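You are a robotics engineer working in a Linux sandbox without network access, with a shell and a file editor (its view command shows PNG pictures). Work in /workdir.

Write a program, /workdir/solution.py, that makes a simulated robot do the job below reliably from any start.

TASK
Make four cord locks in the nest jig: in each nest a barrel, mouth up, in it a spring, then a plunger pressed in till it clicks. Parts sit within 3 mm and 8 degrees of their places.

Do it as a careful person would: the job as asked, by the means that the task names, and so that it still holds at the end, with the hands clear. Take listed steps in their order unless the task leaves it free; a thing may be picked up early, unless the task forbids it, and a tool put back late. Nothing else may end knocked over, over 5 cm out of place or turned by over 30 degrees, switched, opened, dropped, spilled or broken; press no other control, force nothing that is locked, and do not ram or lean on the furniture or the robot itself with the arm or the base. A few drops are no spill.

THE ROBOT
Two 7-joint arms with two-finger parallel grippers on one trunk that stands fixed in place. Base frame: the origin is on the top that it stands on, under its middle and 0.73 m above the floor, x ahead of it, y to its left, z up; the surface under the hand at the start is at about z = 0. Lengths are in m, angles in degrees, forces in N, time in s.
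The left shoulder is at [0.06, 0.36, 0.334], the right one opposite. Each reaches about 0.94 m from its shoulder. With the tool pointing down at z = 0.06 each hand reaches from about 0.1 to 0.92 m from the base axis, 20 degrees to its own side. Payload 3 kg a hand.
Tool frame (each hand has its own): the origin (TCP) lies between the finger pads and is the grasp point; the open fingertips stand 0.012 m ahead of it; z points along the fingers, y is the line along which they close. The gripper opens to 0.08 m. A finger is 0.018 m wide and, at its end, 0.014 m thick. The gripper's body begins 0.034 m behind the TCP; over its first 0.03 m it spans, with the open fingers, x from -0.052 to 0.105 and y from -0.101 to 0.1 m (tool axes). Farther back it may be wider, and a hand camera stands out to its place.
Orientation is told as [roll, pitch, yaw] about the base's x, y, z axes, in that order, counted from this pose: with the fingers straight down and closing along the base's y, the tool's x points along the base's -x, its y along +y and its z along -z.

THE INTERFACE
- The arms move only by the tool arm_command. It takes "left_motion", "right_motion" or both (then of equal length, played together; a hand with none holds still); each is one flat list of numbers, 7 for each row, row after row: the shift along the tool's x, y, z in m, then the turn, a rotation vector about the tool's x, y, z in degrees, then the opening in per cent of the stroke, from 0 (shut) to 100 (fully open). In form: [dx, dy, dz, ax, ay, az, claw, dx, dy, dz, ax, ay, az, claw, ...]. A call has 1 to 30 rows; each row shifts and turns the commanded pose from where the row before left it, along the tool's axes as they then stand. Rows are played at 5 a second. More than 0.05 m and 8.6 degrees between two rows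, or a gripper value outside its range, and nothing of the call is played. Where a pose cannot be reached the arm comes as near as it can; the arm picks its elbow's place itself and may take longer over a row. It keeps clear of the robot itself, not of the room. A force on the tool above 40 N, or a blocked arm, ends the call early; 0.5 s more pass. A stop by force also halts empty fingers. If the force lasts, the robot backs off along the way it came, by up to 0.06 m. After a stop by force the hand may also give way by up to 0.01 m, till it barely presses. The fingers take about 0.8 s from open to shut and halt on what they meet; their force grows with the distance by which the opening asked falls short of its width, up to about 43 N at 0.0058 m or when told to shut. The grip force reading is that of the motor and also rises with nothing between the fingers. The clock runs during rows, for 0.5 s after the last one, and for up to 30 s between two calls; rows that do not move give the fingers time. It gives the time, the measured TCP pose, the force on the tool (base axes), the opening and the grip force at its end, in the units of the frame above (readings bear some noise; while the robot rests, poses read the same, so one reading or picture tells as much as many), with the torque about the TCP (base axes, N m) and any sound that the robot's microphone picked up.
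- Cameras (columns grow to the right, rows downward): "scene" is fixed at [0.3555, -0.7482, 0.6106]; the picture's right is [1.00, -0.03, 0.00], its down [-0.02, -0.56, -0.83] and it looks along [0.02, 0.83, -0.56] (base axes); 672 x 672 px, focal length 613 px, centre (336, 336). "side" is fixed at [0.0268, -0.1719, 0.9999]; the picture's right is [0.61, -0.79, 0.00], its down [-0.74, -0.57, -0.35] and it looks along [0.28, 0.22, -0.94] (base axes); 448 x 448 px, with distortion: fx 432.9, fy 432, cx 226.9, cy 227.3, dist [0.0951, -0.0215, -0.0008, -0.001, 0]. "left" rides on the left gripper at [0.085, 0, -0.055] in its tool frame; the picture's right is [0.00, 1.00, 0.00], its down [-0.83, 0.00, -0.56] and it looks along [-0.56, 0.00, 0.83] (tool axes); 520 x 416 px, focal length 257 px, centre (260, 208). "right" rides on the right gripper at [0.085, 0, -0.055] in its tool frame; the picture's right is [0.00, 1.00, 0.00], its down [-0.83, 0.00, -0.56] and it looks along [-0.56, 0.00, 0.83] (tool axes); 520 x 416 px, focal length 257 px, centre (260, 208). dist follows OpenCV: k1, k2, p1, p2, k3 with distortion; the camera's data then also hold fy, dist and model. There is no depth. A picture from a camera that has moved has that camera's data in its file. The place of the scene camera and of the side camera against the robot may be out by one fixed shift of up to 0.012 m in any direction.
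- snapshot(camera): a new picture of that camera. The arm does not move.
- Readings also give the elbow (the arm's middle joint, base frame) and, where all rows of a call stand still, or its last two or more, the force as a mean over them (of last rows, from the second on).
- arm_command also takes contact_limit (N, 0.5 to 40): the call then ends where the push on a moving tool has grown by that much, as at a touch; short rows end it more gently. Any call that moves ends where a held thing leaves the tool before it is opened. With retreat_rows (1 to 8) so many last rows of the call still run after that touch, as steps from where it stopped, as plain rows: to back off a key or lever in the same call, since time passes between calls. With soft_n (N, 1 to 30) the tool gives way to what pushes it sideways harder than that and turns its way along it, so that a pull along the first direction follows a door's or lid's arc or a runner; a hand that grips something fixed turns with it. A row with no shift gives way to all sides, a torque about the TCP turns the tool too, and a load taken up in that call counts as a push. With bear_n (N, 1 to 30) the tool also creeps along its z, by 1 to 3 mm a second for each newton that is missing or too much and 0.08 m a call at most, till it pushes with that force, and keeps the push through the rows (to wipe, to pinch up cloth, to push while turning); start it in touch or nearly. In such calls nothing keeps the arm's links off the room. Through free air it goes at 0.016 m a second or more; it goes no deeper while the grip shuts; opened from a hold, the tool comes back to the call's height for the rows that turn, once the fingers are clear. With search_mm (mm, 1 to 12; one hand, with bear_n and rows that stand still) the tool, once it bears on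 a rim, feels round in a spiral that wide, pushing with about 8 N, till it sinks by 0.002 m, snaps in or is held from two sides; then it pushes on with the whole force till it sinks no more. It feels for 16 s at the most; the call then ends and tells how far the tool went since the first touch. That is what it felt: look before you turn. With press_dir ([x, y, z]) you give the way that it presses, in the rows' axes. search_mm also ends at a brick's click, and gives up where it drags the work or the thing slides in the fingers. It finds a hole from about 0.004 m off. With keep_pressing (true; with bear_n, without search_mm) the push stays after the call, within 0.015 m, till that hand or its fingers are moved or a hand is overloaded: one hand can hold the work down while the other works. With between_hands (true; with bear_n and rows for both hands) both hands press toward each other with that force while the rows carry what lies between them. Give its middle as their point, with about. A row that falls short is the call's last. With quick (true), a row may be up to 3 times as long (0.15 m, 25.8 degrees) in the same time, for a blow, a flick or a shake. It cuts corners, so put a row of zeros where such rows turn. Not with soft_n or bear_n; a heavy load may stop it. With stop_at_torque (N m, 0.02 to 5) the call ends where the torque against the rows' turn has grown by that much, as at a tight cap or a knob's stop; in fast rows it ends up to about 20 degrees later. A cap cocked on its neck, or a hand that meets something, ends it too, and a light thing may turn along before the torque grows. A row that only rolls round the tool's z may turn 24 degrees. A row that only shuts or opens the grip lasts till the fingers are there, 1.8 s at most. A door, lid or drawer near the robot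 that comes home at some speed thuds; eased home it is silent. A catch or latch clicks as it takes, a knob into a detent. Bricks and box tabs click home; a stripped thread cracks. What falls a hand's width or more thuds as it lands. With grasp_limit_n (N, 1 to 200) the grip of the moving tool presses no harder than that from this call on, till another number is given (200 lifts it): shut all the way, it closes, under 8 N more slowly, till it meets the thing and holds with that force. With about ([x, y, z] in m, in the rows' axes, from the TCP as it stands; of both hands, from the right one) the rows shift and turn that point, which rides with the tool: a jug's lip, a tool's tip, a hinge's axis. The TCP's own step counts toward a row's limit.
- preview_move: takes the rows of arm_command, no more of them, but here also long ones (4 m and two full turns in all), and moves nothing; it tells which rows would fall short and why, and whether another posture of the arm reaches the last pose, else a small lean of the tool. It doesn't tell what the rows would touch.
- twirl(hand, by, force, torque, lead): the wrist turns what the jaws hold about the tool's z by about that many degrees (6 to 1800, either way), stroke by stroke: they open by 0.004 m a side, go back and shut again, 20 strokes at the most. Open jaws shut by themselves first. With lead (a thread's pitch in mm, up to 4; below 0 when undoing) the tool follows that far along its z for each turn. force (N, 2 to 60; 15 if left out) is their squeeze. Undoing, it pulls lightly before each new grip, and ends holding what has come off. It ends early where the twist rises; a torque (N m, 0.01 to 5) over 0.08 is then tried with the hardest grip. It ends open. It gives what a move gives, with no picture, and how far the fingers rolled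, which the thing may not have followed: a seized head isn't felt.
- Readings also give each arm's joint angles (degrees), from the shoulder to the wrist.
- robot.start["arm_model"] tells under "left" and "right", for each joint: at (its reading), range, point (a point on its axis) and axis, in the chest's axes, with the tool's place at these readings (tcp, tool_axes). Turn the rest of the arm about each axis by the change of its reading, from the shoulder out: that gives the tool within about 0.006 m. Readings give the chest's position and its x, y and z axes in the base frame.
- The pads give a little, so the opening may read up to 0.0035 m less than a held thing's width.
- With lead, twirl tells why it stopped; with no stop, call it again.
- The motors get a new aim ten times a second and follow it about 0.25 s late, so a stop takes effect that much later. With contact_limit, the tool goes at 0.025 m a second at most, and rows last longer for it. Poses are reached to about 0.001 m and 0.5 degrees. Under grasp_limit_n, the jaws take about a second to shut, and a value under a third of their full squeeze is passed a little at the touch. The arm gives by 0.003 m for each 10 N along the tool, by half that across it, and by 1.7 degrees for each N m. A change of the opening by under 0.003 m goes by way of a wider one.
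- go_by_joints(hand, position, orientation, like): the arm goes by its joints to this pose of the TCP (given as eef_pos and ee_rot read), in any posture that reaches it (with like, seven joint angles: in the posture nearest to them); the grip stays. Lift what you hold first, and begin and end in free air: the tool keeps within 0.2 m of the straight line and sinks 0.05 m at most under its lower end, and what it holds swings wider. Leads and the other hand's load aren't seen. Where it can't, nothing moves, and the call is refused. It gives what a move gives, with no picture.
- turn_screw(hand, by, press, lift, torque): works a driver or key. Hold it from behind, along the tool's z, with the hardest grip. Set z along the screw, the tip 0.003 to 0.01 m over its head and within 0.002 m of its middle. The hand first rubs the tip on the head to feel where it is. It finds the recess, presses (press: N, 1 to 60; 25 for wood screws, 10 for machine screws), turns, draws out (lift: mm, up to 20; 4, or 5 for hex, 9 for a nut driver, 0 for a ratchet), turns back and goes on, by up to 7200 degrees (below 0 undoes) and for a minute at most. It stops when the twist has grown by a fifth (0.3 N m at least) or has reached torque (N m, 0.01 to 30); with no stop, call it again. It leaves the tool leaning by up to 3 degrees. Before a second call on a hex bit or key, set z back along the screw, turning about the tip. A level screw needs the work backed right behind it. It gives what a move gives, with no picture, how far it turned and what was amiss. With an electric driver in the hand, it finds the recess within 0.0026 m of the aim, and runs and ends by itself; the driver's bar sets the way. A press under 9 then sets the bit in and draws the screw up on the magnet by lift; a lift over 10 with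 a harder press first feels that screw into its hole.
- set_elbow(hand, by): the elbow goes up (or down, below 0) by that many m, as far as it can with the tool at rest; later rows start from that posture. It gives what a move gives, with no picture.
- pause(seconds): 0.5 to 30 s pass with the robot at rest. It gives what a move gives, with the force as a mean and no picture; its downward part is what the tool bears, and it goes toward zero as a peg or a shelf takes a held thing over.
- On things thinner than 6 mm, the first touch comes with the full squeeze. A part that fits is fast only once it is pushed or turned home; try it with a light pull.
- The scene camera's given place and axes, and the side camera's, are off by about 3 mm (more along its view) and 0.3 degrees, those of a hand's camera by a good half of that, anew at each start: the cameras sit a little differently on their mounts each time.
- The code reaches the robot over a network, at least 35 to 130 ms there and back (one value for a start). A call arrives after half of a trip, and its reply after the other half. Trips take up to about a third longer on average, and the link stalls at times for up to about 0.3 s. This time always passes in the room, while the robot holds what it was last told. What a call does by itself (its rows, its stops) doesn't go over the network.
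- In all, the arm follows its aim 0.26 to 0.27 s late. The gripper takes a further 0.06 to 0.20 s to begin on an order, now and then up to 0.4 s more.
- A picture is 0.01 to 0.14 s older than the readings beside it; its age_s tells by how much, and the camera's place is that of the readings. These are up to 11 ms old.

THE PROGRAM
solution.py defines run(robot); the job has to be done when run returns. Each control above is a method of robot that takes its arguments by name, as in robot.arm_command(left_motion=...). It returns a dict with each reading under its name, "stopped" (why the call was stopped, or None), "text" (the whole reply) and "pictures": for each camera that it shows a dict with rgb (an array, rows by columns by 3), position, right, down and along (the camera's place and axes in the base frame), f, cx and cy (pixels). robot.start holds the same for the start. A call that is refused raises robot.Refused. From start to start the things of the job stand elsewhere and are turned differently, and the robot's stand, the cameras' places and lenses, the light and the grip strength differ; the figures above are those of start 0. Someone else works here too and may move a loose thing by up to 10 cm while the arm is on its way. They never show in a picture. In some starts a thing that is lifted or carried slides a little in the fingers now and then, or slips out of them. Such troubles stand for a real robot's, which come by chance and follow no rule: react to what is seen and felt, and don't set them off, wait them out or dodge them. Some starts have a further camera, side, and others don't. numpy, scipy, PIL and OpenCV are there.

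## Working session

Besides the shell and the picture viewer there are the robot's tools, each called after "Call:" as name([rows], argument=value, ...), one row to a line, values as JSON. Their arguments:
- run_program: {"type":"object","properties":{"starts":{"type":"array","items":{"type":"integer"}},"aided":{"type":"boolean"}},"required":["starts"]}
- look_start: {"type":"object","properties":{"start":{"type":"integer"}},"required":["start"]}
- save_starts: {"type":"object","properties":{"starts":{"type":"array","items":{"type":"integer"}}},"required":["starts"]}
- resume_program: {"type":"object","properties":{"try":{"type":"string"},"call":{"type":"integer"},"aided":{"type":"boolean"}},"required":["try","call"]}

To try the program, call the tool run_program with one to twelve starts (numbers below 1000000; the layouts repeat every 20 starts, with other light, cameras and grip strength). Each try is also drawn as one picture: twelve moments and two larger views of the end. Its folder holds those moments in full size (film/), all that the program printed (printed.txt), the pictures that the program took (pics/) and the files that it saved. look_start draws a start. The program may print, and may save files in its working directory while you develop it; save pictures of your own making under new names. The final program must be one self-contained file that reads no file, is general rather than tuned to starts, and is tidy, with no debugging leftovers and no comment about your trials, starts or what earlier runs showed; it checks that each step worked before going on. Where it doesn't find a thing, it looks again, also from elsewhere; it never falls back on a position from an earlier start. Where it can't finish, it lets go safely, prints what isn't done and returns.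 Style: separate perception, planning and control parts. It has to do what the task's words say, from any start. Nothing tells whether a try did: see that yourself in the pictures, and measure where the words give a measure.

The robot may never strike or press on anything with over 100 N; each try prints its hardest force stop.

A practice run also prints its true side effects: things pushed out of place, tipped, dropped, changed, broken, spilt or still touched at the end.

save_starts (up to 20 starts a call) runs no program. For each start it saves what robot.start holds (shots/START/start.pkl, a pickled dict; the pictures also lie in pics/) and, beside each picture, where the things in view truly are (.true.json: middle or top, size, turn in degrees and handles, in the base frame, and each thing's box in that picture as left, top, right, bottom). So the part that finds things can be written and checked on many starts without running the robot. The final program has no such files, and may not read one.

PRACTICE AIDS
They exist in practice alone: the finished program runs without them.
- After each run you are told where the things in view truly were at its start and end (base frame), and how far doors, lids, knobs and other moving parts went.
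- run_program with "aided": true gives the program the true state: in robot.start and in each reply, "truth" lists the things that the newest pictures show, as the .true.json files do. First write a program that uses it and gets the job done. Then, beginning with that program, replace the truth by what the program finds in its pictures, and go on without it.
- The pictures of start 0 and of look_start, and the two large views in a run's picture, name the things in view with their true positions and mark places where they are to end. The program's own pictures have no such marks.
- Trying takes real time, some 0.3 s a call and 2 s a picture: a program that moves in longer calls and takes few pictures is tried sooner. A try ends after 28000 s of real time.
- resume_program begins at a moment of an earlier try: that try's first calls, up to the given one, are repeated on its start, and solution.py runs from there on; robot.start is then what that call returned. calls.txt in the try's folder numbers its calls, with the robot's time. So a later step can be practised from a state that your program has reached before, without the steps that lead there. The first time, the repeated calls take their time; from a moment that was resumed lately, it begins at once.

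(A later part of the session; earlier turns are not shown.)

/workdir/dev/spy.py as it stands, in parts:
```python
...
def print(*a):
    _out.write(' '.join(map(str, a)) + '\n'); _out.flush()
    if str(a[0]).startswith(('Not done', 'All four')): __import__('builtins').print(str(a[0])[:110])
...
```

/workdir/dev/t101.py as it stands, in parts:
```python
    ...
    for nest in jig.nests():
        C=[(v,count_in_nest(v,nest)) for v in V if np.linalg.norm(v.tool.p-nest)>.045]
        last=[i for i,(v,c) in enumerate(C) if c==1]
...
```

View /workdir/v/a.png

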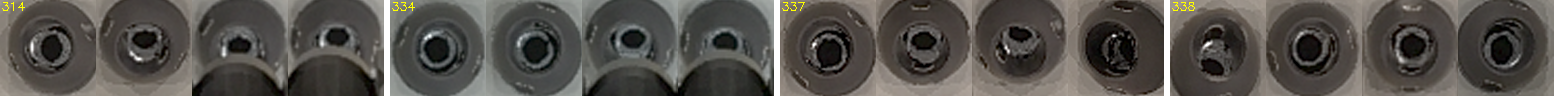

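Call:
run_program(starts=[1400,2401,3402,4403,5404,6405,7406,8407,9408,10409,11410,12411])

```text
start 1400: the program ran to its end; ended at 527 s after 347 calls; force stops 0; side effects: none; picture: runs/024_start1400/film.png
truly, at the start (base frame, m): big ball barrel middle [0.164, -0.046, 0.012], turned 107.0 degrees; big ball barrel middle [0.389, -0.036, 0.012], turned -152.0 degrees; big ball barrel middle [0.255, -0.036, 0.012], turned -39.0 degrees; short steel spring middle [0.427, 0.07, 0.003], turned 121.0 degrees; big ball barrel middle [0.207, 0.052, 0.012], turned 166.0 degrees; short steel spring middle [0.145, -0.154, 0.003], turned -47.0 degrees; big plunger middle [0.182, -0.113, 0.01], turned -10.0 degrees; big plunger middle [0.385, -0.096, 0.01], turned 121.0 degrees; big plunger middle [0.197, -0.223, 0.01], turned -63.0 degrees; big plunger middle [0.454, -0.23, 0.01], turned -85.0 degrees; set of cord locks leaflet middle [0.559, 0.074, 0.133], turned -89.0 degrees; spacer sleeve middle [0.375, -0.34, 0.038], turned 90.0 degrees; spring and plunger holder middle [0.33, -0.195, 0.006], turned -90.0 degrees; short steel spring coils middle [0.311, -0.173, 0.016], slid to 0.0 (shut 0.0, open 0.007); spacer sleeve middle [0.375, -0.4, 0.038], turned 90.0 degrees; short steel spring coils middle [0.427, 0.07, 0.01], slid to 0.0 (shut 0.0, open 0.007)
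truly, at the end (base frame, m): big ball barrel middle [0.305, 0.068, 0.02], turned 78.0 degrees; big ball barrel middle [0.306, -0.068, 0.02], turned -167.0 degrees; big ball barrel middle [0.305, -0.022, 0.02], turned -84.0 degrees; big ball barrel middle [0.306, 0.023, 0.02], turned 153.0 degrees; big plunger middle [0.305, -0.022, 0.033], turned 20.0 degrees; big plunger middle [0.306, -0.068, 0.033], turned 91.0 degrees; big plunger middle [0.305, 0.068, 0.033], turned 163.0 degrees; big plunger middle [0.306, 0.023, 0.033], turned -24.0 degrees; palm press leaflet middle [0.554, -0.54, 0.133], turned -90.0 degrees; spacer sleeve middle [0.375, -0.4, 0.038], turned 90.0 degrees; spacer sleeve middle [0.375, -0.34, 0.038], turned 90.0 degrees; steel ram middle [0.38, -0.755, 0.057], turned 90.0 degrees; black thumb nut middle [0.315, -0.395, 0.008], turned 90.0 degrees; green press bridge middle [0.315, -0.68, 0.012], turned 0.0 degrees; brass nest die middle [0.255, -0.405, 0.01], turned 90.0 degrees; ram holder middle [0.38, -0.755, 0.019], turned -90.0 degrees
truly, parts that move: short steel spring coils slides from 0 (shut) to 7 (open) mm: 0 at the start, 0 to 0.5 on the way, 0.3 at the end
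All four cord locks are made.

start 2401: the program ran to its end; ended at 515 s after 345 calls; force stops 0; side effects: none; picture: runs/024_start2401/film.png
truly, at the start (base frame, m): big ball barrel middle [0.294, 0.137, 0.016], turned 79.0 degrees; short steel spring middle [0.388, -0.202, 0.003], turned -13.0 degrees; big ball barrel middle [0.398, 0.207, 0.012], turned 71.0 degrees; short steel spring middle [0.407, -0.166, 0.003], turned -143.0 degrees; big ball barrel middle [0.379, -0.119, 0.012], turned -19.0 degrees; big ball barrel middle [0.179, -0.014, 0.012], turned 45.0 degrees; short steel spring middle [0.409, -0.406, 0.003], turned 102.0 degrees; big plunger middle [0.201, -0.122, 0.01], turned 138.0 degrees; big plunger middle [0.257, -0.085, 0.01], turned 22.0 degrees; big plunger middle [0.206, -0.165, 0.01], turned -29.0 degrees; big plunger middle [0.407, -0.061, 0.01], turned -167.0 degrees; short steel spring coils middle [0.388, -0.202, 0.01], slid to 0.0 (shut 0.0, open 0.007); short steel spring coils middle [0.409, -0.406, 0.01], slid to 0.0 (shut 0.0, open 0.007); spacer sleeve middle [0.375, -0.44, 0.038], turned 90.0 degrees; short steel spring coils middle [0.407, -0.166, 0.01], slid to 0.0 (shut 0.0, open 0.007); spring and plunger holder middle [0.33, -0.295, 0.006], turned -90.0 degrees
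truly, at the end (base frame, m): big ball barrel middle [0.305, -0.032, 0.02], turned 79.0 degrees; big ball barrel middle [0.305, -0.122, 0.02], turned -15.0 degrees; big ball barrel middle [0.305, -0.168, 0.02], turned 28.0 degrees; big ball barrel middle [0.305, -0.078, 0.02], turned 1.0 degrees; short steel spring middle [0.304, -0.032, 0.014], turned 175.0 degrees; big plunger middle [0.305, -0.168, 0.033], turned 78.0 degrees; big plunger middle [0.305, -0.122, 0.033], turned -24.0 degrees; big plunger middle [0.305, -0.078, 0.033], turned -14.0 degrees; big plunger middle [0.305, -0.032, 0.033], turned 148.0 degrees; spacer sleeve middle [0.375, -0.5, 0.038], turned 90.0 degrees; palm press leaflet middle [0.554, -0.64, 0.133], turned -90.0 degrees; spacer sleeve middle [0.375, -0.44, 0.038], turned 90.0 degrees; yellow inlet funnel middle [0.335, 0.66, 0.031], turned 90.0 degrees; black thumb nut middle [0.315, -0.495, 0.008], turned 90.0 degrees; funnel and spout holder middle [0.335, 0.59, 0.009], turned -90.0 degrees; brass nest die middle [0.255, -0.505, 0.01], turned 90.0 degrees
truly, parts that move: short steel spring coils slides from 0 (shut) to 7 (open) mm: 0 at the start, 0 to 0.5 on the way, 0.3 at the end
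All four cord locks are made.

start 3402: the program ran to its end; ended at 693 s after 415 calls; force stops 0; side effects: none; picture: runs/024_start3402/film.png
truly, at the start (base frame, m): big ball barrel middle [0.405, -0.027, 0.012], turned -136.0 degrees; big ball barrel middle [0.176, 0.151, 0.012], turned 128.0 degrees; short steel spring middle [0.22, -0.235, 0.003], turned 152.0 degrees; big ball barrel middle [0.235, 0.053, 0.012], turned -145.0 degrees; big ball barrel middle [0.412, 0.101, 0.012], turned -135.0 degrees; short steel spring middle [0.254, -0.068, 0.003], turned -120.0 degrees; big plunger middle [0.407, 0.042, 0.01], turned 105.0 degrees; big plunger middle [0.555, -0.163, 0.01], turned 9.0 degrees; big plunger middle [0.168, -0.126, 0.01], turned -172.0 degrees; big plunger middle [0.424, -0.241, 0.01], turned 48.0 degrees; set of cord locks leaflet middle [0.547, 0.102, 0.133], turned -89.0 degrees; spacer sleeve middle [0.375, -0.29, 0.038], turned 90.0 degrees; spacer sleeve middle [0.375, -0.35, 0.038], turned 90.0 degrees; spring and plunger holder middle [0.33, -0.145, 0.006], turned -90.0 degrees; palm press leaflet middle [0.554, -0.49, 0.133], turned -90.0 degrees; black thumb nut middle [0.315, -0.345, 0.008], turned 90.0 degrees
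truly, at the end (base frame, m): big ball barrel middle [0.305, 0.072, 0.02], turned -76.0 degrees; short steel spring middle [0.306, 0.072, 0.014], turned 32.0 degrees; big ball barrel middle [0.306, -0.017, 0.02], turned -158.0 degrees; big ball barrel middle [0.305, 0.028, 0.02], turned -76.0 degrees; short steel spring middle [0.304, -0.017, 0.014], turned -107.0 degrees; big plunger middle [0.306, -0.017, 0.033], turned 60.0 degrees; big plunger middle [0.306, 0.117, 0.033], turned 55.0 degrees; big plunger middle [0.305, 0.028, 0.033], turned -127.0 degrees; big plunger middle [0.305, 0.072, 0.033], turned 108.0 degrees; palm press leaflet middle [0.554, -0.49, 0.133], turned -90.0 degrees; steel ram middle [0.38, -0.705, 0.057], turned 90.0 degrees; spacer sleeve middle [0.375, -0.35, 0.038], turned 90.0 degrees; green press bridge middle [0.315, -0.63, 0.012], turned 0.0 degrees; ram holder middle [0.38, -0.705, 0.019], turned -90.0 degrees; spacer sleeve middle [0.375, -0.29, 0.038], turned 90.0 degrees; black thumb nut middle [0.315, -0.345, 0.008], turned 90.0 degrees
truly, parts that move: short steel spring coils slides from 0 (shut) to 7 (open) mm: 0 at the start, 0 to 0.5 on the way, 0.3 at the end
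Setback: the barrel is no longer where it was.
All four cord locks are made.

start 4403: the program ran to its end; ended at 509 s after 334 calls; force stops 0; side effects: none; picture: runs/024_start4403/film.png
truly, at the start (base frame, m): big ball barrel middle [0.186, -0.103, 0.012], turned -74.0 degrees; big ball barrel middle [0.102, 0.129, 0.012], turned -176.0 degrees; big ball barrel middle [0.282, 0.324, 0.012], turned -21.0 degrees; big ball barrel middle [0.32, 0.275, 0.012], turned -85.0 degrees; big plunger middle [0.346, 0.055, 0.01], turned -36.0 degrees; big plunger middle [0.386, 0.002, 0.01], turned 42.0 degrees; big plunger middle [0.346, -0.057, 0.01], turned -127.0 degrees; big plunger middle [0.326, 0.103, 0.01], turned -7.0 degrees; set of cord locks leaflet middle [0.53, -0.043, 0.133], turned -89.0 degrees; spacer sleeve middle [0.325, -0.34, 0.038], turned 90.0 degrees; spring and plunger holder middle [0.28, -0.195, 0.006], turned -90.0 degrees; spacer sleeve middle [0.325, -0.4, 0.038], turned 90.0 degrees; palm press leaflet middle [0.504, -0.54, 0.133], turned -90.0 degrees; black thumb nut middle [0.265, -0.395, 0.008], turned 90.0 degrees; black thumb nut middle [0.22, -0.34, 0.008], turned 90.0 degrees; short steel spring coils middle [0.2, -0.051, 0.01], slid to 0.0 (shut 0.0, open 0.007)
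truly, at the end (base frame, m): big ball barrel middle [0.255, -0.067, 0.02], turned -60.0 degrees; big ball barrel middle [0.256, 0.067, 0.02], turned -131.0 degrees; big ball barrel middle [0.255, -0.022, 0.02], turned 26.0 degrees; big ball barrel middle [0.255, 0.022, 0.02], turned -83.0 degrees; short steel spring middle [0.254, 0.023, 0.014], turned 43.0 degrees; big plunger middle [0.255, -0.067, 0.033], turned -37.0 degrees; big plunger middle [0.256, 0.067, 0.033], turned 102.0 degrees; big plunger middle [0.255, -0.022, 0.033], turned -82.0 degrees; big plunger middle [0.255, 0.022, 0.033], turned 8.0 degrees; palm press leaflet middle [0.504, -0.54, 0.133], turned -90.0 degrees; spacer sleeve middle [0.325, -0.4, 0.038], turned 90.0 degrees; spacer sleeve middle [0.325, -0.34, 0.038], turned 90.0 degrees; steel ram middle [0.33, -0.755, 0.057], turned 90.0 degrees; black thumb nut middle [0.265, -0.395, 0.008], turned 90.0 degrees; funnel and spout holder middle [0.285, 0.69, 0.009], turned -90.0 degrees; green press bridge middle [0.265, -0.68, 0.012], turned 0.0 degrees
truly, parts that move: short steel spring coils slides from 0 (shut) to 7 (open) mm: 0 at the start, 0 to 0.5 on the way, 0.3 at the end
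All four cord locks are made.

start 5404: the program ran to its end; ended at 685 s after 401 calls; force stops 0; side effects: none; picture: runs/024_start5404/film.png
truly, at the start (base frame, m): big ball barrel middle [0.239, 0.103, 0.016], turned 159.0 degrees; big ball barrel middle [0.43, 0.128, 0.012], turned -91.0 degrees; big ball barrel middle [0.086, 0.046, 0.012], turned -16.0 degrees; big ball barrel middle [0.062, 0.125, 0.012], turned -25.0 degrees; big plunger middle [0.126, -0.154, 0.01], turned 59.0 degrees; big plunger middle [0.192, -0.049, 0.01], turned -63.0 degrees; big plunger middle [0.303, -0.106, 0.01], turned -82.0 degrees; big plunger middle [0.098, -0.087, 0.01], turned -168.0 degrees; set of cord locks leaflet middle [0.501, -0.12, 0.133], turned -86.0 degrees; spring and plunger holder middle [0.28, -0.245, 0.006], turned -90.0 degrees; spacer sleeve middle [0.325, -0.39, 0.038], turned 90.0 degrees; spacer sleeve middle [0.325, -0.45, 0.038], turned 90.0 degrees
truly, at the end (base frame, m): big ball barrel middle [0.254, -0.028, 0.02], turned 128.0 degrees; big ball barrel middle [0.255, -0.073, 0.02], turned -90.0 degrees; big ball barrel middle [0.254, -0.117, 0.02], turned 14.0 degrees; big ball barrel middle [0.255, 0.017, 0.02], turned 19.0 degrees; big plunger middle [0.255, 0.017, 0.033], turned -16.0 degrees; big plunger middle [0.254, -0.117, 0.033], turned 153.0 degrees; big plunger middle [0.254, -0.028, 0.033], turned -142.0 degrees; big plunger middle [0.255, -0.073, 0.033], turned 163.0 degrees; palm press leaflet middle [0.504, -0.59, 0.133], turned -90.0 degrees; spacer sleeve middle [0.325, -0.45, 0.038], turned 90.0 degrees; spacer sleeve middle [0.325, -0.39, 0.038], turned 90.0 degrees; black thumb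 nut middle [0.265, -0.445, 0.008], turned 90.0 degrees; funnel and spout holder middle [0.285, 0.64, 0.009], turned -90.0 degrees; yellow inlet funnel middle [0.285, 0.71, 0.031], turned 90.0 degrees; brass nest die middle [0.205, -0.455, 0.01], turned 90.0 degrees; steel ram middle [0.33, -0.805, 0.057], turned 90.0 degrees
truly, parts that move: short steel spring coils slides from 0 (shut) to 7 (open) mm: 0 at the start, 0 to 0.5 on the way, 0.3 at the end
Setback: the plunger has slid in the fingers.
All four cord locks are made.

start 6405: the program ran to its end; ended at 561 s after 375 calls; force stops 0; side effects: none; picture: runs/024_start6405/film.png
truly, at the start (base frame, m): big ball barrel middle [0.152, -0.024, 0.012], turned 50.0 degrees; big ball barrel middle [0.195, 0.097, 0.012], turned 114.0 degrees; big ball barrel middle [0.34, 0.342, 0.012], turned 49.0 degrees; big ball barrel middle [0.365, 0.025, 0.012], turned -179.0 degrees; big plunger middle [0.376, 0.116, 0.01], turned -1.0 degrees; big plunger middle [0.206, 0.036, 0.01], turned 118.0 degrees; big plunger middle [0.349, 0.068, 0.01], turned 45.0 degrees; big plunger middle [0.229, 0.103, 0.01], turned 97.0 degrees; set of cord locks leaflet middle [0.593, 0.063, 0.133], turned -80.0 degrees; spacer sleeve middle [0.375, -0.29, 0.038], turned 90.0 degrees; spacer sleeve middle [0.375, -0.35, 0.038], turned 90.0 degrees; spring and plunger holder middle [0.33, -0.145, 0.006], turned -90.0 degrees; palm press leaflet middle [0.554, -0.49, 0.133], turned -90.0 degrees; short steel spring coils middle [0.397, 0.065, 0.01], slid to 0.0 (shut 0.0, open 0.007); red barrel tray middle [0.315, 0.245, 0.006], turned -90.0 degrees
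truly, at the end (base frame, m): big ball barrel middle [0.305, 0.118, 0.02], turned -9.0 degrees; big ball barrel middle [0.304, 0.028, 0.02], turned 157.0 degrees; big ball barrel middle [0.305, 0.073, 0.02], turned -44.0 degrees; big ball barrel middle [0.304, -0.017, 0.02], turned -168.0 degrees; big plunger middle [0.305, 0.073, 0.033], turned 29.0 degrees; big plunger middle [0.304, 0.028, 0.033], turned 163.0 degrees; big plunger middle [0.305, 0.118, 0.033], turned -15.0 degrees; big plunger middle [0.304, -0.017, 0.033], turned 31.0 degrees; palm press leaflet middle [0.554, -0.49, 0.133], turned -90.0 degrees; steel ram middle [0.38, -0.705, 0.057], turned 90.0 degrees; spacer sleeve middle [0.375, -0.35, 0.038], turned 90.0 degrees; green press bridge middle [0.315, -0.63, 0.012], turned 0.0 degrees; ram holder middle [0.38, -0.705, 0.019], turned -90.0 degrees; spacer sleeve middle [0.375, -0.29, 0.038], turned 90.0 degrees; black thumb nut middle [0.315, -0.345, 0.008], turned 90.0 degrees; brass nest die middle [0.255, -0.355, 0.01], turned 90.0 degrees
truly, parts that move: short steel spring coils slides from 0 (shut) to 7 (open) mm: 0 at the start, 0 to 1.6 on the way, 0.3 at the end
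All four cord locks are made.

start 7406: the program ran to its end; ended at 525 s after 358 calls; force stops 0; side effects: none; picture: runs/024_start7406/film.png
truly, at the start (base frame, m): big ball barrel middle [0.393, 0.039, 0.012], turned 167.0 degrees; big ball barrel middle [0.181, 0.076, 0.012], turned -119.0 degrees; short steel spring middle [0.177, -0.174, 0.003], turned -20.0 degrees; big ball barrel middle [0.451, 0.211, 0.012], turned -43.0 degrees; big ball barrel middle [0.376, 0.087, 0.012], turned -176.0 degrees; big plunger middle [0.135, -0.088, 0.01], turned -176.0 degrees; big plunger middle [0.122, -0.014, 0.01], turned 28.0 degrees; big plunger middle [0.411, -0.292, 0.01], turned 120.0 degrees; big plunger middle [0.207, -0.033, 0.01], turned 21.0 degrees; set of cord locks leaflet middle [0.569, -0.047, 0.133], turned -96.0 degrees; palm press leaflet middle [0.554, -0.54, 0.133], turned -90.0 degrees; spacer sleeve middle [0.375, -0.34, 0.038], turned 90.0 degrees; short steel spring coils middle [0.406, -0.122, 0.01], slid to 0.0 (shut 0.0, open 0.007); spacer sleeve middle [0.375, -0.4, 0.038], turned 90.0 degrees; short steel spring coils middle [0.384, -0.071, 0.01], slid to 0.0 (shut 0.0, open 0.007); spring and plunger holder middle [0.33, -0.195, 0.006], turned -90.0 degrees
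truly, at the end (base frame, m): big ball barrel middle [0.306, -0.067, 0.02], turned 172.0 degrees; big ball barrel middle [0.305, 0.023, 0.02], turned -75.0 degrees; short steel spring middle [0.304, 0.068, 0.014], turned -6.0 degrees; big ball barrel middle [0.305, 0.068, 0.02], turned -106.0 degrees; big ball barrel middle [0.305, -0.022, 0.02], turned -131.0 degrees; big plunger middle [0.305, 0.068, 0.033], turned 124.0 degrees; big plunger middle [0.305, -0.022, 0.033], turned 73.0 degrees; big plunger middle [0.305, 0.023, 0.033], turned -180.0 degrees; big plunger middle [0.306, -0.067, 0.033], turned 65.0 degrees; palm press leaflet middle [0.554, -0.54, 0.133], turned -90.0 degrees; spacer sleeve middle [0.375, -0.4, 0.038], turned 90.0 degrees; spacer sleeve middle [0.375, -0.34, 0.038], turned 90.0 degrees; steel ram middle [0.38, -0.755, 0.057], turned 90.0 degrees; black thumb nut middle [0.315, -0.395, 0.008], turned 90.0 degrees; funnel and spout holder middle [0.335, 0.69, 0.009], turned -90.0 degrees; green press bridge middle [0.315, -0.68, 0.012], turned 0.0 degrees
truly, parts that move: short steel spring coils slides from 0 (shut) to 7 (open) mm: 0 at the start, 0 to 0.5 on the way, 0.3 at the end
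All four cord locks are made.

start 8407: the program ran to its end; ended at 541 s after 366 calls; force stops 0; side effects: none; picture: runs/024_start8407/film.png
truly, at the start (base frame, m): big ball barrel middle [0.23, 0.035, 0.012], turned -110.0 degrees; big ball barrel middle [0.409, -0.01, 0.012], turned 86.0 degrees; short steel spring middle [0.154, -0.19, 0.003], turned -104.0 degrees; big ball barrel middle [0.384, 0.284, 0.012], turned 24.0 degrees; short steel spring middle [0.276, -0.262, 0.003], turned 173.0 degrees; big ball barrel middle [0.213, -0.034, 0.012], turned 130.0 degrees; short steel spring middle [0.376, -0.27, 0.003], turned 81.0 degrees; big plunger middle [0.374, -0.083, 0.01], turned 27.0 degrees; big plunger middle [0.404, 0.038, 0.01], turned -78.0 degrees; big plunger middle [0.131, -0.255, 0.01], turned -143.0 degrees; big plunger middle [0.483, -0.233, 0.01], turned 74.0 degrees; set of cord locks leaflet middle [0.585, 0.025, 0.133], turned -101.0 degrees; spacer sleeve middle [0.375, -0.34, 0.038], turned 90.0 degrees; short steel spring coils middle [0.376, -0.27, 0.01], slid to 0.0 (shut 0.0, open 0.007); spacer sleeve middle [0.375, -0.4, 0.038], turned 90.0 degrees; spring and plunger holder middle [0.33, -0.195, 0.006], turned -90.0 degrees
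truly, at the end (base frame, m): big ball barrel middle [0.305, -0.068, 0.02], turned -129.0 degrees; big ball barrel middle [0.304, 0.023, 0.02], turned 86.0 degrees; short steel spring middle [0.304, 0.022, 0.014], turned 167.0 degrees; big ball barrel middle [0.304, 0.068, 0.02], turned -126.0 degrees; short steel spring middle [0.304, -0.022, 0.014], turned 159.0 degrees; big ball barrel middle [0.305, -0.023, 0.02], turned 69.0 degrees; short steel spring middle [0.305, -0.068, 0.014], turned 51.0 degrees; big plunger middle [0.305, -0.023, 0.033], turned -33.0 degrees; big plunger middle [0.305, -0.068, 0.033], turned -109.0 degrees; big plunger middle [0.304, 0.023, 0.033], turned -157.0 degrees; big plunger middle [0.304, 0.068, 0.033], turned 104.0 degrees; palm press leaflet middle [0.554, -0.54, 0.133], turned -90.0 degrees; spacer sleeve middle [0.375, -0.4, 0.038], turned 90.0 degrees; spacer sleeve middle [0.375, -0.34, 0.038], turned 90.0 degrees; steel ram middle [0.38, -0.755, 0.057], turned 90.0 degrees; black thumb nut middle [0.315, -0.395, 0.008], turned 90.0 degrees
truly, parts that move: short steel spring coils slides from 0 (shut) to 7 (open) mm: 0 at the start, 0 to 0.5 on the way, 0.3 at the end
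All four cord locks are made.

start 9408: the program ran to its end; ended at 500 s after 335 calls; force stops 0; side effects: none; picture: runs/024_start9408/film.png
truly, at the start (base frame, m): big ball barrel middle [0.49, 0.279, 0.012], turned -34.0 degrees; short steel spring middle [0.146, -0.155, 0.003], turned -54.0 degrees; big ball barrel middle [0.35, -0.109, 0.012], turned 124.0 degrees; short steel spring middle [0.382, -0.004, 0.003], turned 38.0 degrees; big ball barrel middle [0.112, 0.229, 0.012], turned 28.0 degrees; short steel spring middle [0.372, -0.059, 0.003], turned 96.0 degrees; big ball barrel middle [0.178, 0.073, 0.012], turned 66.0 degrees; short steel spring middle [0.211, -0.101, 0.003], turned 97.0 degrees; big plunger middle [0.241, -0.003, 0.01], turned -117.0 degrees; big plunger middle [0.192, 0.014, 0.01], turned 69.0 degrees; big plunger middle [0.183, -0.037, 0.01], turned -41.0 degrees; big plunger middle [0.158, -0.084, 0.01], turned 26.0 degrees; set of cord locks leaflet middle [0.591, -0.011, 0.133], turned -88.0 degrees; short steel spring coils middle [0.372, -0.059, 0.01], slid to 0.0 (shut 0.0, open 0.007); short steel spring coils middle [0.382, -0.004, 0.01], slid to 0.0 (shut 0.0, open 0.007); red barrel tray middle [0.315, 0.195, 0.006], turned -90.0 degrees
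truly, at the end (base frame, m): big ball barrel middle [0.306, 0.022, 0.02], turned -94.0 degrees; big ball barrel middle [0.305, -0.068, 0.02], turned 141.0 degrees; big ball barrel middle [0.305, 0.068, 0.02], turned 117.0 degrees; big ball barrel middle [0.306, -0.023, 0.02], turned 78.0 degrees; big plunger middle [0.305, -0.068, 0.033], turned -71.0 degrees; big plunger middle [0.306, -0.023, 0.033], turned 99.0 degrees; big plunger middle [0.306, 0.022, 0.033], turned -11.0 degrees; big plunger middle [0.305, 0.068, 0.033], turned -34.0 degrees; palm press leaflet middle [0.554, -0.54, 0.133], turned -90.0 degrees; spacer sleeve middle [0.375, -0.4, 0.038], turned 90.0 degrees; spacer sleeve middle [0.375, -0.34, 0.038], turned 90.0 degrees; steel ram middle [0.38, -0.755, 0.057], turned 90.0 degrees; black thumb nut middle [0.315, -0.395, 0.008], turned 90.0 degrees; funnel and spout holder middle [0.335, 0.69, 0.009], turned -90.0 degrees; green press bridge middle [0.315, -0.68, 0.012], turned 0.0 degrees; brass nest die middle [0.255, -0.405, 0.01], turned 90.0 degrees
truly, parts that move: short steel spring coils slides from 0 (shut) to 7 (open) mm: 0 at the start, 0 to 0.5 on the way, 0.3 at the end
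All four cord locks are made.

start 10409: the program ran to its end; ended at 711 s after 454 calls; force stops 0; side effects: none; picture: runs/024_start10409/film.png
truly, at the start (base frame, m): big ball barrel middle [0.073, 0.16, 0.012], turned 63.0 degrees; big ball barrel middle [0.364, 0.054, 0.012], turned -106.0 degrees; big ball barrel middle [0.309, 0.305, 0.012], turned 31.0 degrees; big ball barrel middle [0.152, 0.045, 0.012], turned -71.0 degrees; short steel spring middle [0.373, -0.102, 0.003], turned -147.0 degrees; big plunger middle [0.323, -0.008, 0.01], turned 29.0 degrees; big plunger middle [0.185, -0.037, 0.01], turned -58.0 degrees; big plunger middle [0.113, -0.124, 0.01], turned 40.0 degrees; big plunger middle [0.268, -0.295, 0.01], turned -96.0 degrees; set of cord locks leaflet middle [0.533, -0.011, 0.133], turned -88.0 degrees; short steel spring coils middle [0.373, -0.102, 0.01], slid to 0.0 (shut 0.0, open 0.007); funnel and spout holder middle [0.285, 0.69, 0.009], turned -90.0 degrees; red barrel tray middle [0.265, 0.195, 0.006], turned -90.0 degrees
truly, at the end (base frame, m): big ball barrel middle [0.256, 0.067, 0.02], turned 119.0 degrees; big ball barrel middle [0.255, -0.067, 0.02], turned -110.0 degrees; big ball barrel middle [0.255, 0.023, 0.02], turned -29.0 degrees; big ball barrel middle [0.255, -0.023, 0.02], turned -40.0 degrees; short steel spring middle [0.255, -0.067, 0.014], turned -117.0 degrees; big plunger middle [0.255, -0.067, 0.033], turned -16.0 degrees; big plunger middle [0.255, -0.023, 0.033], turned -13.0 degrees; big plunger middle [0.255, 0.023, 0.033], turned -20.0 degrees; big plunger middle [0.256, 0.067, 0.033], turned -93.0 degrees; palm press leaflet middle [0.504, -0.54,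 0.133], turned -90.0 degrees; spacer sleeve middle [0.325, -0.4, 0.038], turned 90.0 degrees; spacer sleeve middle [0.325, -0.34, 0.038], turned 90.0 degrees; steel ram middle [0.33, -0.755, 0.057], turned 90.0 degrees; black thumb nut middle [0.265, -0.395, 0.008], turned 90.0 degrees; funnel and spout holder middle [0.285, 0.69, 0.009], turned -90.0 degrees; green press bridge middle [0.265, -0.68, 0.012], turned 0.0 degrees
truly, parts that move: short steel spring coils slides from 0 (shut) to 7 (open) mm: 0 at the start, 0 to 0.5 on the way, 0.3 at the end
Setback: the plunger is not where it was seen.
All four cord locks are made.

start 11410: the program ran to its end; ended at 518 s after 359 calls; force stops 0; side effects: none; picture: runs/024_start11410/film.png
truly, at the start (base frame, m): big ball barrel middle [0.174, -0.122, 0.012], turned -146.0 degrees; big ball barrel middle [0.387, 0.063, 0.012], turned 40.0 degrees; short steel spring middle [0.433, -0.165, 0.003], turned 148.0 degrees; big ball barrel middle [0.352, 0.319, 0.012], turned 67.0 degrees; short steel spring middle [0.397, 0.11, 0.003], turned 149.0 degrees; big ball barrel middle [0.38, 0.271, 0.012], turned -163.0 degrees; big plunger middle [0.233, 0.004, 0.01], turned -64.0 degrees; big plunger middle [0.389, -0.29, 0.01], turned -45.0 degrees; big plunger middle [0.235, -0.063, 0.01], turned -170.0 degrees; big plunger middle [0.356, -0.115, 0.01], turned 168.0 degrees; set of cord locks leaflet middle [0.568, 0.111, 0.133], turned -75.0 degrees; palm press leaflet middle [0.554, -0.54, 0.133], turned -90.0 degrees; spacer sleeve middle [0.375, -0.34, 0.038], turned 90.0 degrees; spacer sleeve middle [0.375, -0.4, 0.038], turned 90.0 degrees; black thumb nut middle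 [0.315, -0.395, 0.008], turned 90.0 degrees; short steel spring coils middle [0.397, 0.11, 0.01], slid to 0.0 (shut 0.0, open 0.007)
truly, at the end (base frame, m): big ball barrel middle [0.305, -0.023, 0.02], turned -114.0 degrees; short steel spring middle [0.305, 0.067, 0.014], turned -38.0 degrees; big ball barrel middle [0.305, -0.067, 0.02], turned 9.0 degrees; short steel spring middle [0.306, 0.021, 0.014], turned 178.0 degrees; big ball barrel middle [0.304, 0.067, 0.02], turned -43.0 degrees; big ball barrel middle [0.306, 0.022, 0.02], turned 120.0 degrees; big plunger middle [0.305, -0.067, 0.033], turned -49.0 degrees; big plunger middle [0.306, 0.022, 0.033], turned 105.0 degrees; big plunger middle [0.305, -0.023, 0.033], turned -126.0 degrees; big plunger middle [0.304, 0.067, 0.033], turned -119.0 degrees; palm press leaflet middle [0.554, -0.54, 0.133], turned -90.0 degrees; spacer sleeve middle [0.375, -0.4, 0.038], turned 90.0 degrees; spacer sleeve middle [0.375, -0.34, 0.038], turned 90.0 degrees; steel ram middle [0.38, -0.755, 0.057], turned 90.0 degrees; black thumb nut middle [0.315, -0.395, 0.008], turned 90.0 degrees; green press bridge middle [0.315, -0.68, 0.012], turned 0.0 degrees
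truly, parts that move: short steel spring coils slides from 0 (shut) to 7 (open) mm: 0 at the start, 0 to 0.5 on the way, 0.3 at the end
All four cord locks are made.

start 12411: the program ran to its end; ended at 519 s after 357 calls; force stops 0; side effects: none; picture: runs/024_start12411/film.png
truly, at the start (base frame, m): big ball barrel middle [0.24, -0.06, 0.012], turned 9.0 degrees; short steel spring middle [0.354, -0.278, 0.003], turned -28.0 degrees; big ball barrel middle [0.149, -0.063, 0.012], turned 143.0 degrees; short steel spring middle [0.291, 0.136, 0.01], turned 134.0 degrees; big ball barrel middle [0.214, 0.006, 0.012], turned 11.0 degrees; short steel spring middle [0.229, -0.155, 0.003], turned -36.0 degrees; big ball barrel middle [0.235, 0.217, 0.016], turned -115.0 degrees; short steel spring middle [0.363, -0.083, 0.003], turned -154.0 degrees; big plunger middle [0.197, -0.207, 0.01], turned 177.0 degrees; big plunger middle [0.399, 0.086, 0.01], turned -20.0 degrees; big plunger middle [0.396, -0.016, 0.01], turned -54.0 degrees; big plunger middle [0.156, -0.24, 0.01], turned -148.0 degrees; set of cord locks leaflet middle [0.562, 0.011, 0.133], turned -96.0 degrees; short steel spring coils middle [0.363, -0.083, 0.01], slid to 0.0 (shut 0.0, open 0.007); spring and plunger holder middle [0.33, -0.195, 0.006], turned -90.0 degrees; short steel spring coils middle [0.354, -0.278, 0.01], slid to 0.0 (shut 0.0, open 0.007)
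truly, at the end (base frame, m): big ball barrel middle [0.305, -0.022, 0.02], turned 56.0 degrees; big ball barrel middle [0.305, 0.022, 0.02], turned 158.0 degrees; big ball barrel middle [0.305, -0.068, 0.02], turned 11.0 degrees; big ball barrel middle [0.305, 0.067, 0.02], turned -13.0 degrees; big plunger middle [0.305, 0.022, 0.033], turned 148.0 degrees; big plunger middle [0.305, -0.022, 0.033], turned 41.0 degrees; big plunger middle [0.305, -0.068, 0.033], turned -84.0 degrees; big plunger middle [0.305, 0.067, 0.033], turned 92.0 degrees; palm press leaflet middle [0.554, -0.54, 0.133], turned -90.0 degrees; spacer sleeve middle [0.375, -0.4, 0.038], turned 90.0 degrees; spacer sleeve middle [0.375, -0.34, 0.038], turned 90.0 degrees; steel ram middle [0.38, -0.755, 0.057], turned 90.0 degrees; black thumb nut middle [0.315, -0.395, 0.008], turned 90.0 degrees; green press bridge middle [0.315, -0.68, 0.012], turned 0.0 degrees; brass nest die middle [0.255, -0.405, 0.01], turned 90.0 degrees; ram holder middle [0.38, -0.755, 0.019], turned -90.0 degrees
truly, parts that move: short steel spring coils slides from 0 (shut) to 7 (open) mm: 0 at the start, 0 to 0.5 on the way, 0.3 at the end
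All four cord locks are made.
```

```bash
cd /workdir; python dev/t101.py 024 && python - <<'E'
import cv2,glob,numpy as np
fs=sorted(glob.glob('/workdir/runs/024_start3402/pics/*.png'))[-3:]; print(fs)
a=cv2.imread('/workdir/v/a.png')
cv2.imwrite('/workdir/v/a.png',np.vstack([a,np.hstack([cv2.imread(f) for f in fs])]))
E
```

```text
['/workdir/runs/024_start3402/pics/455_right.png', '/workdir/runs/024_start3402/pics/457_right.png', '/workdir/runs/024_start3402/pics/459_right.png']
```

View /workdir/v/a.png

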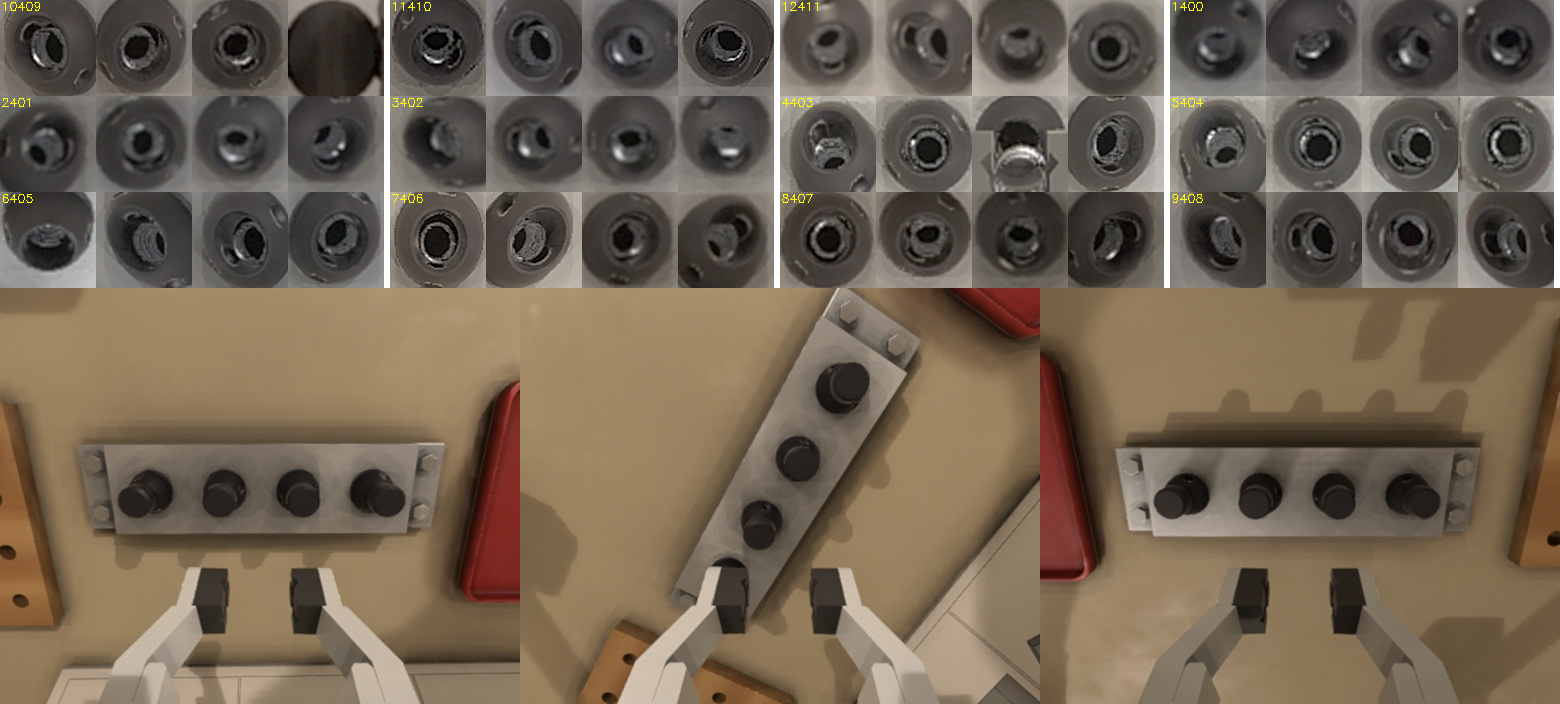

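```bash
cd /workdir && sed -i 's/if np.linalg.norm(v.tool.p-nest)>.045\]/if np.linalg.norm(v.project(v.tool.p)-v.project(nest+.01*UP))>62]/' dev/t101.py && python dev/t101.py 024_start10409 024_start4403
```

```text
(no output)
```

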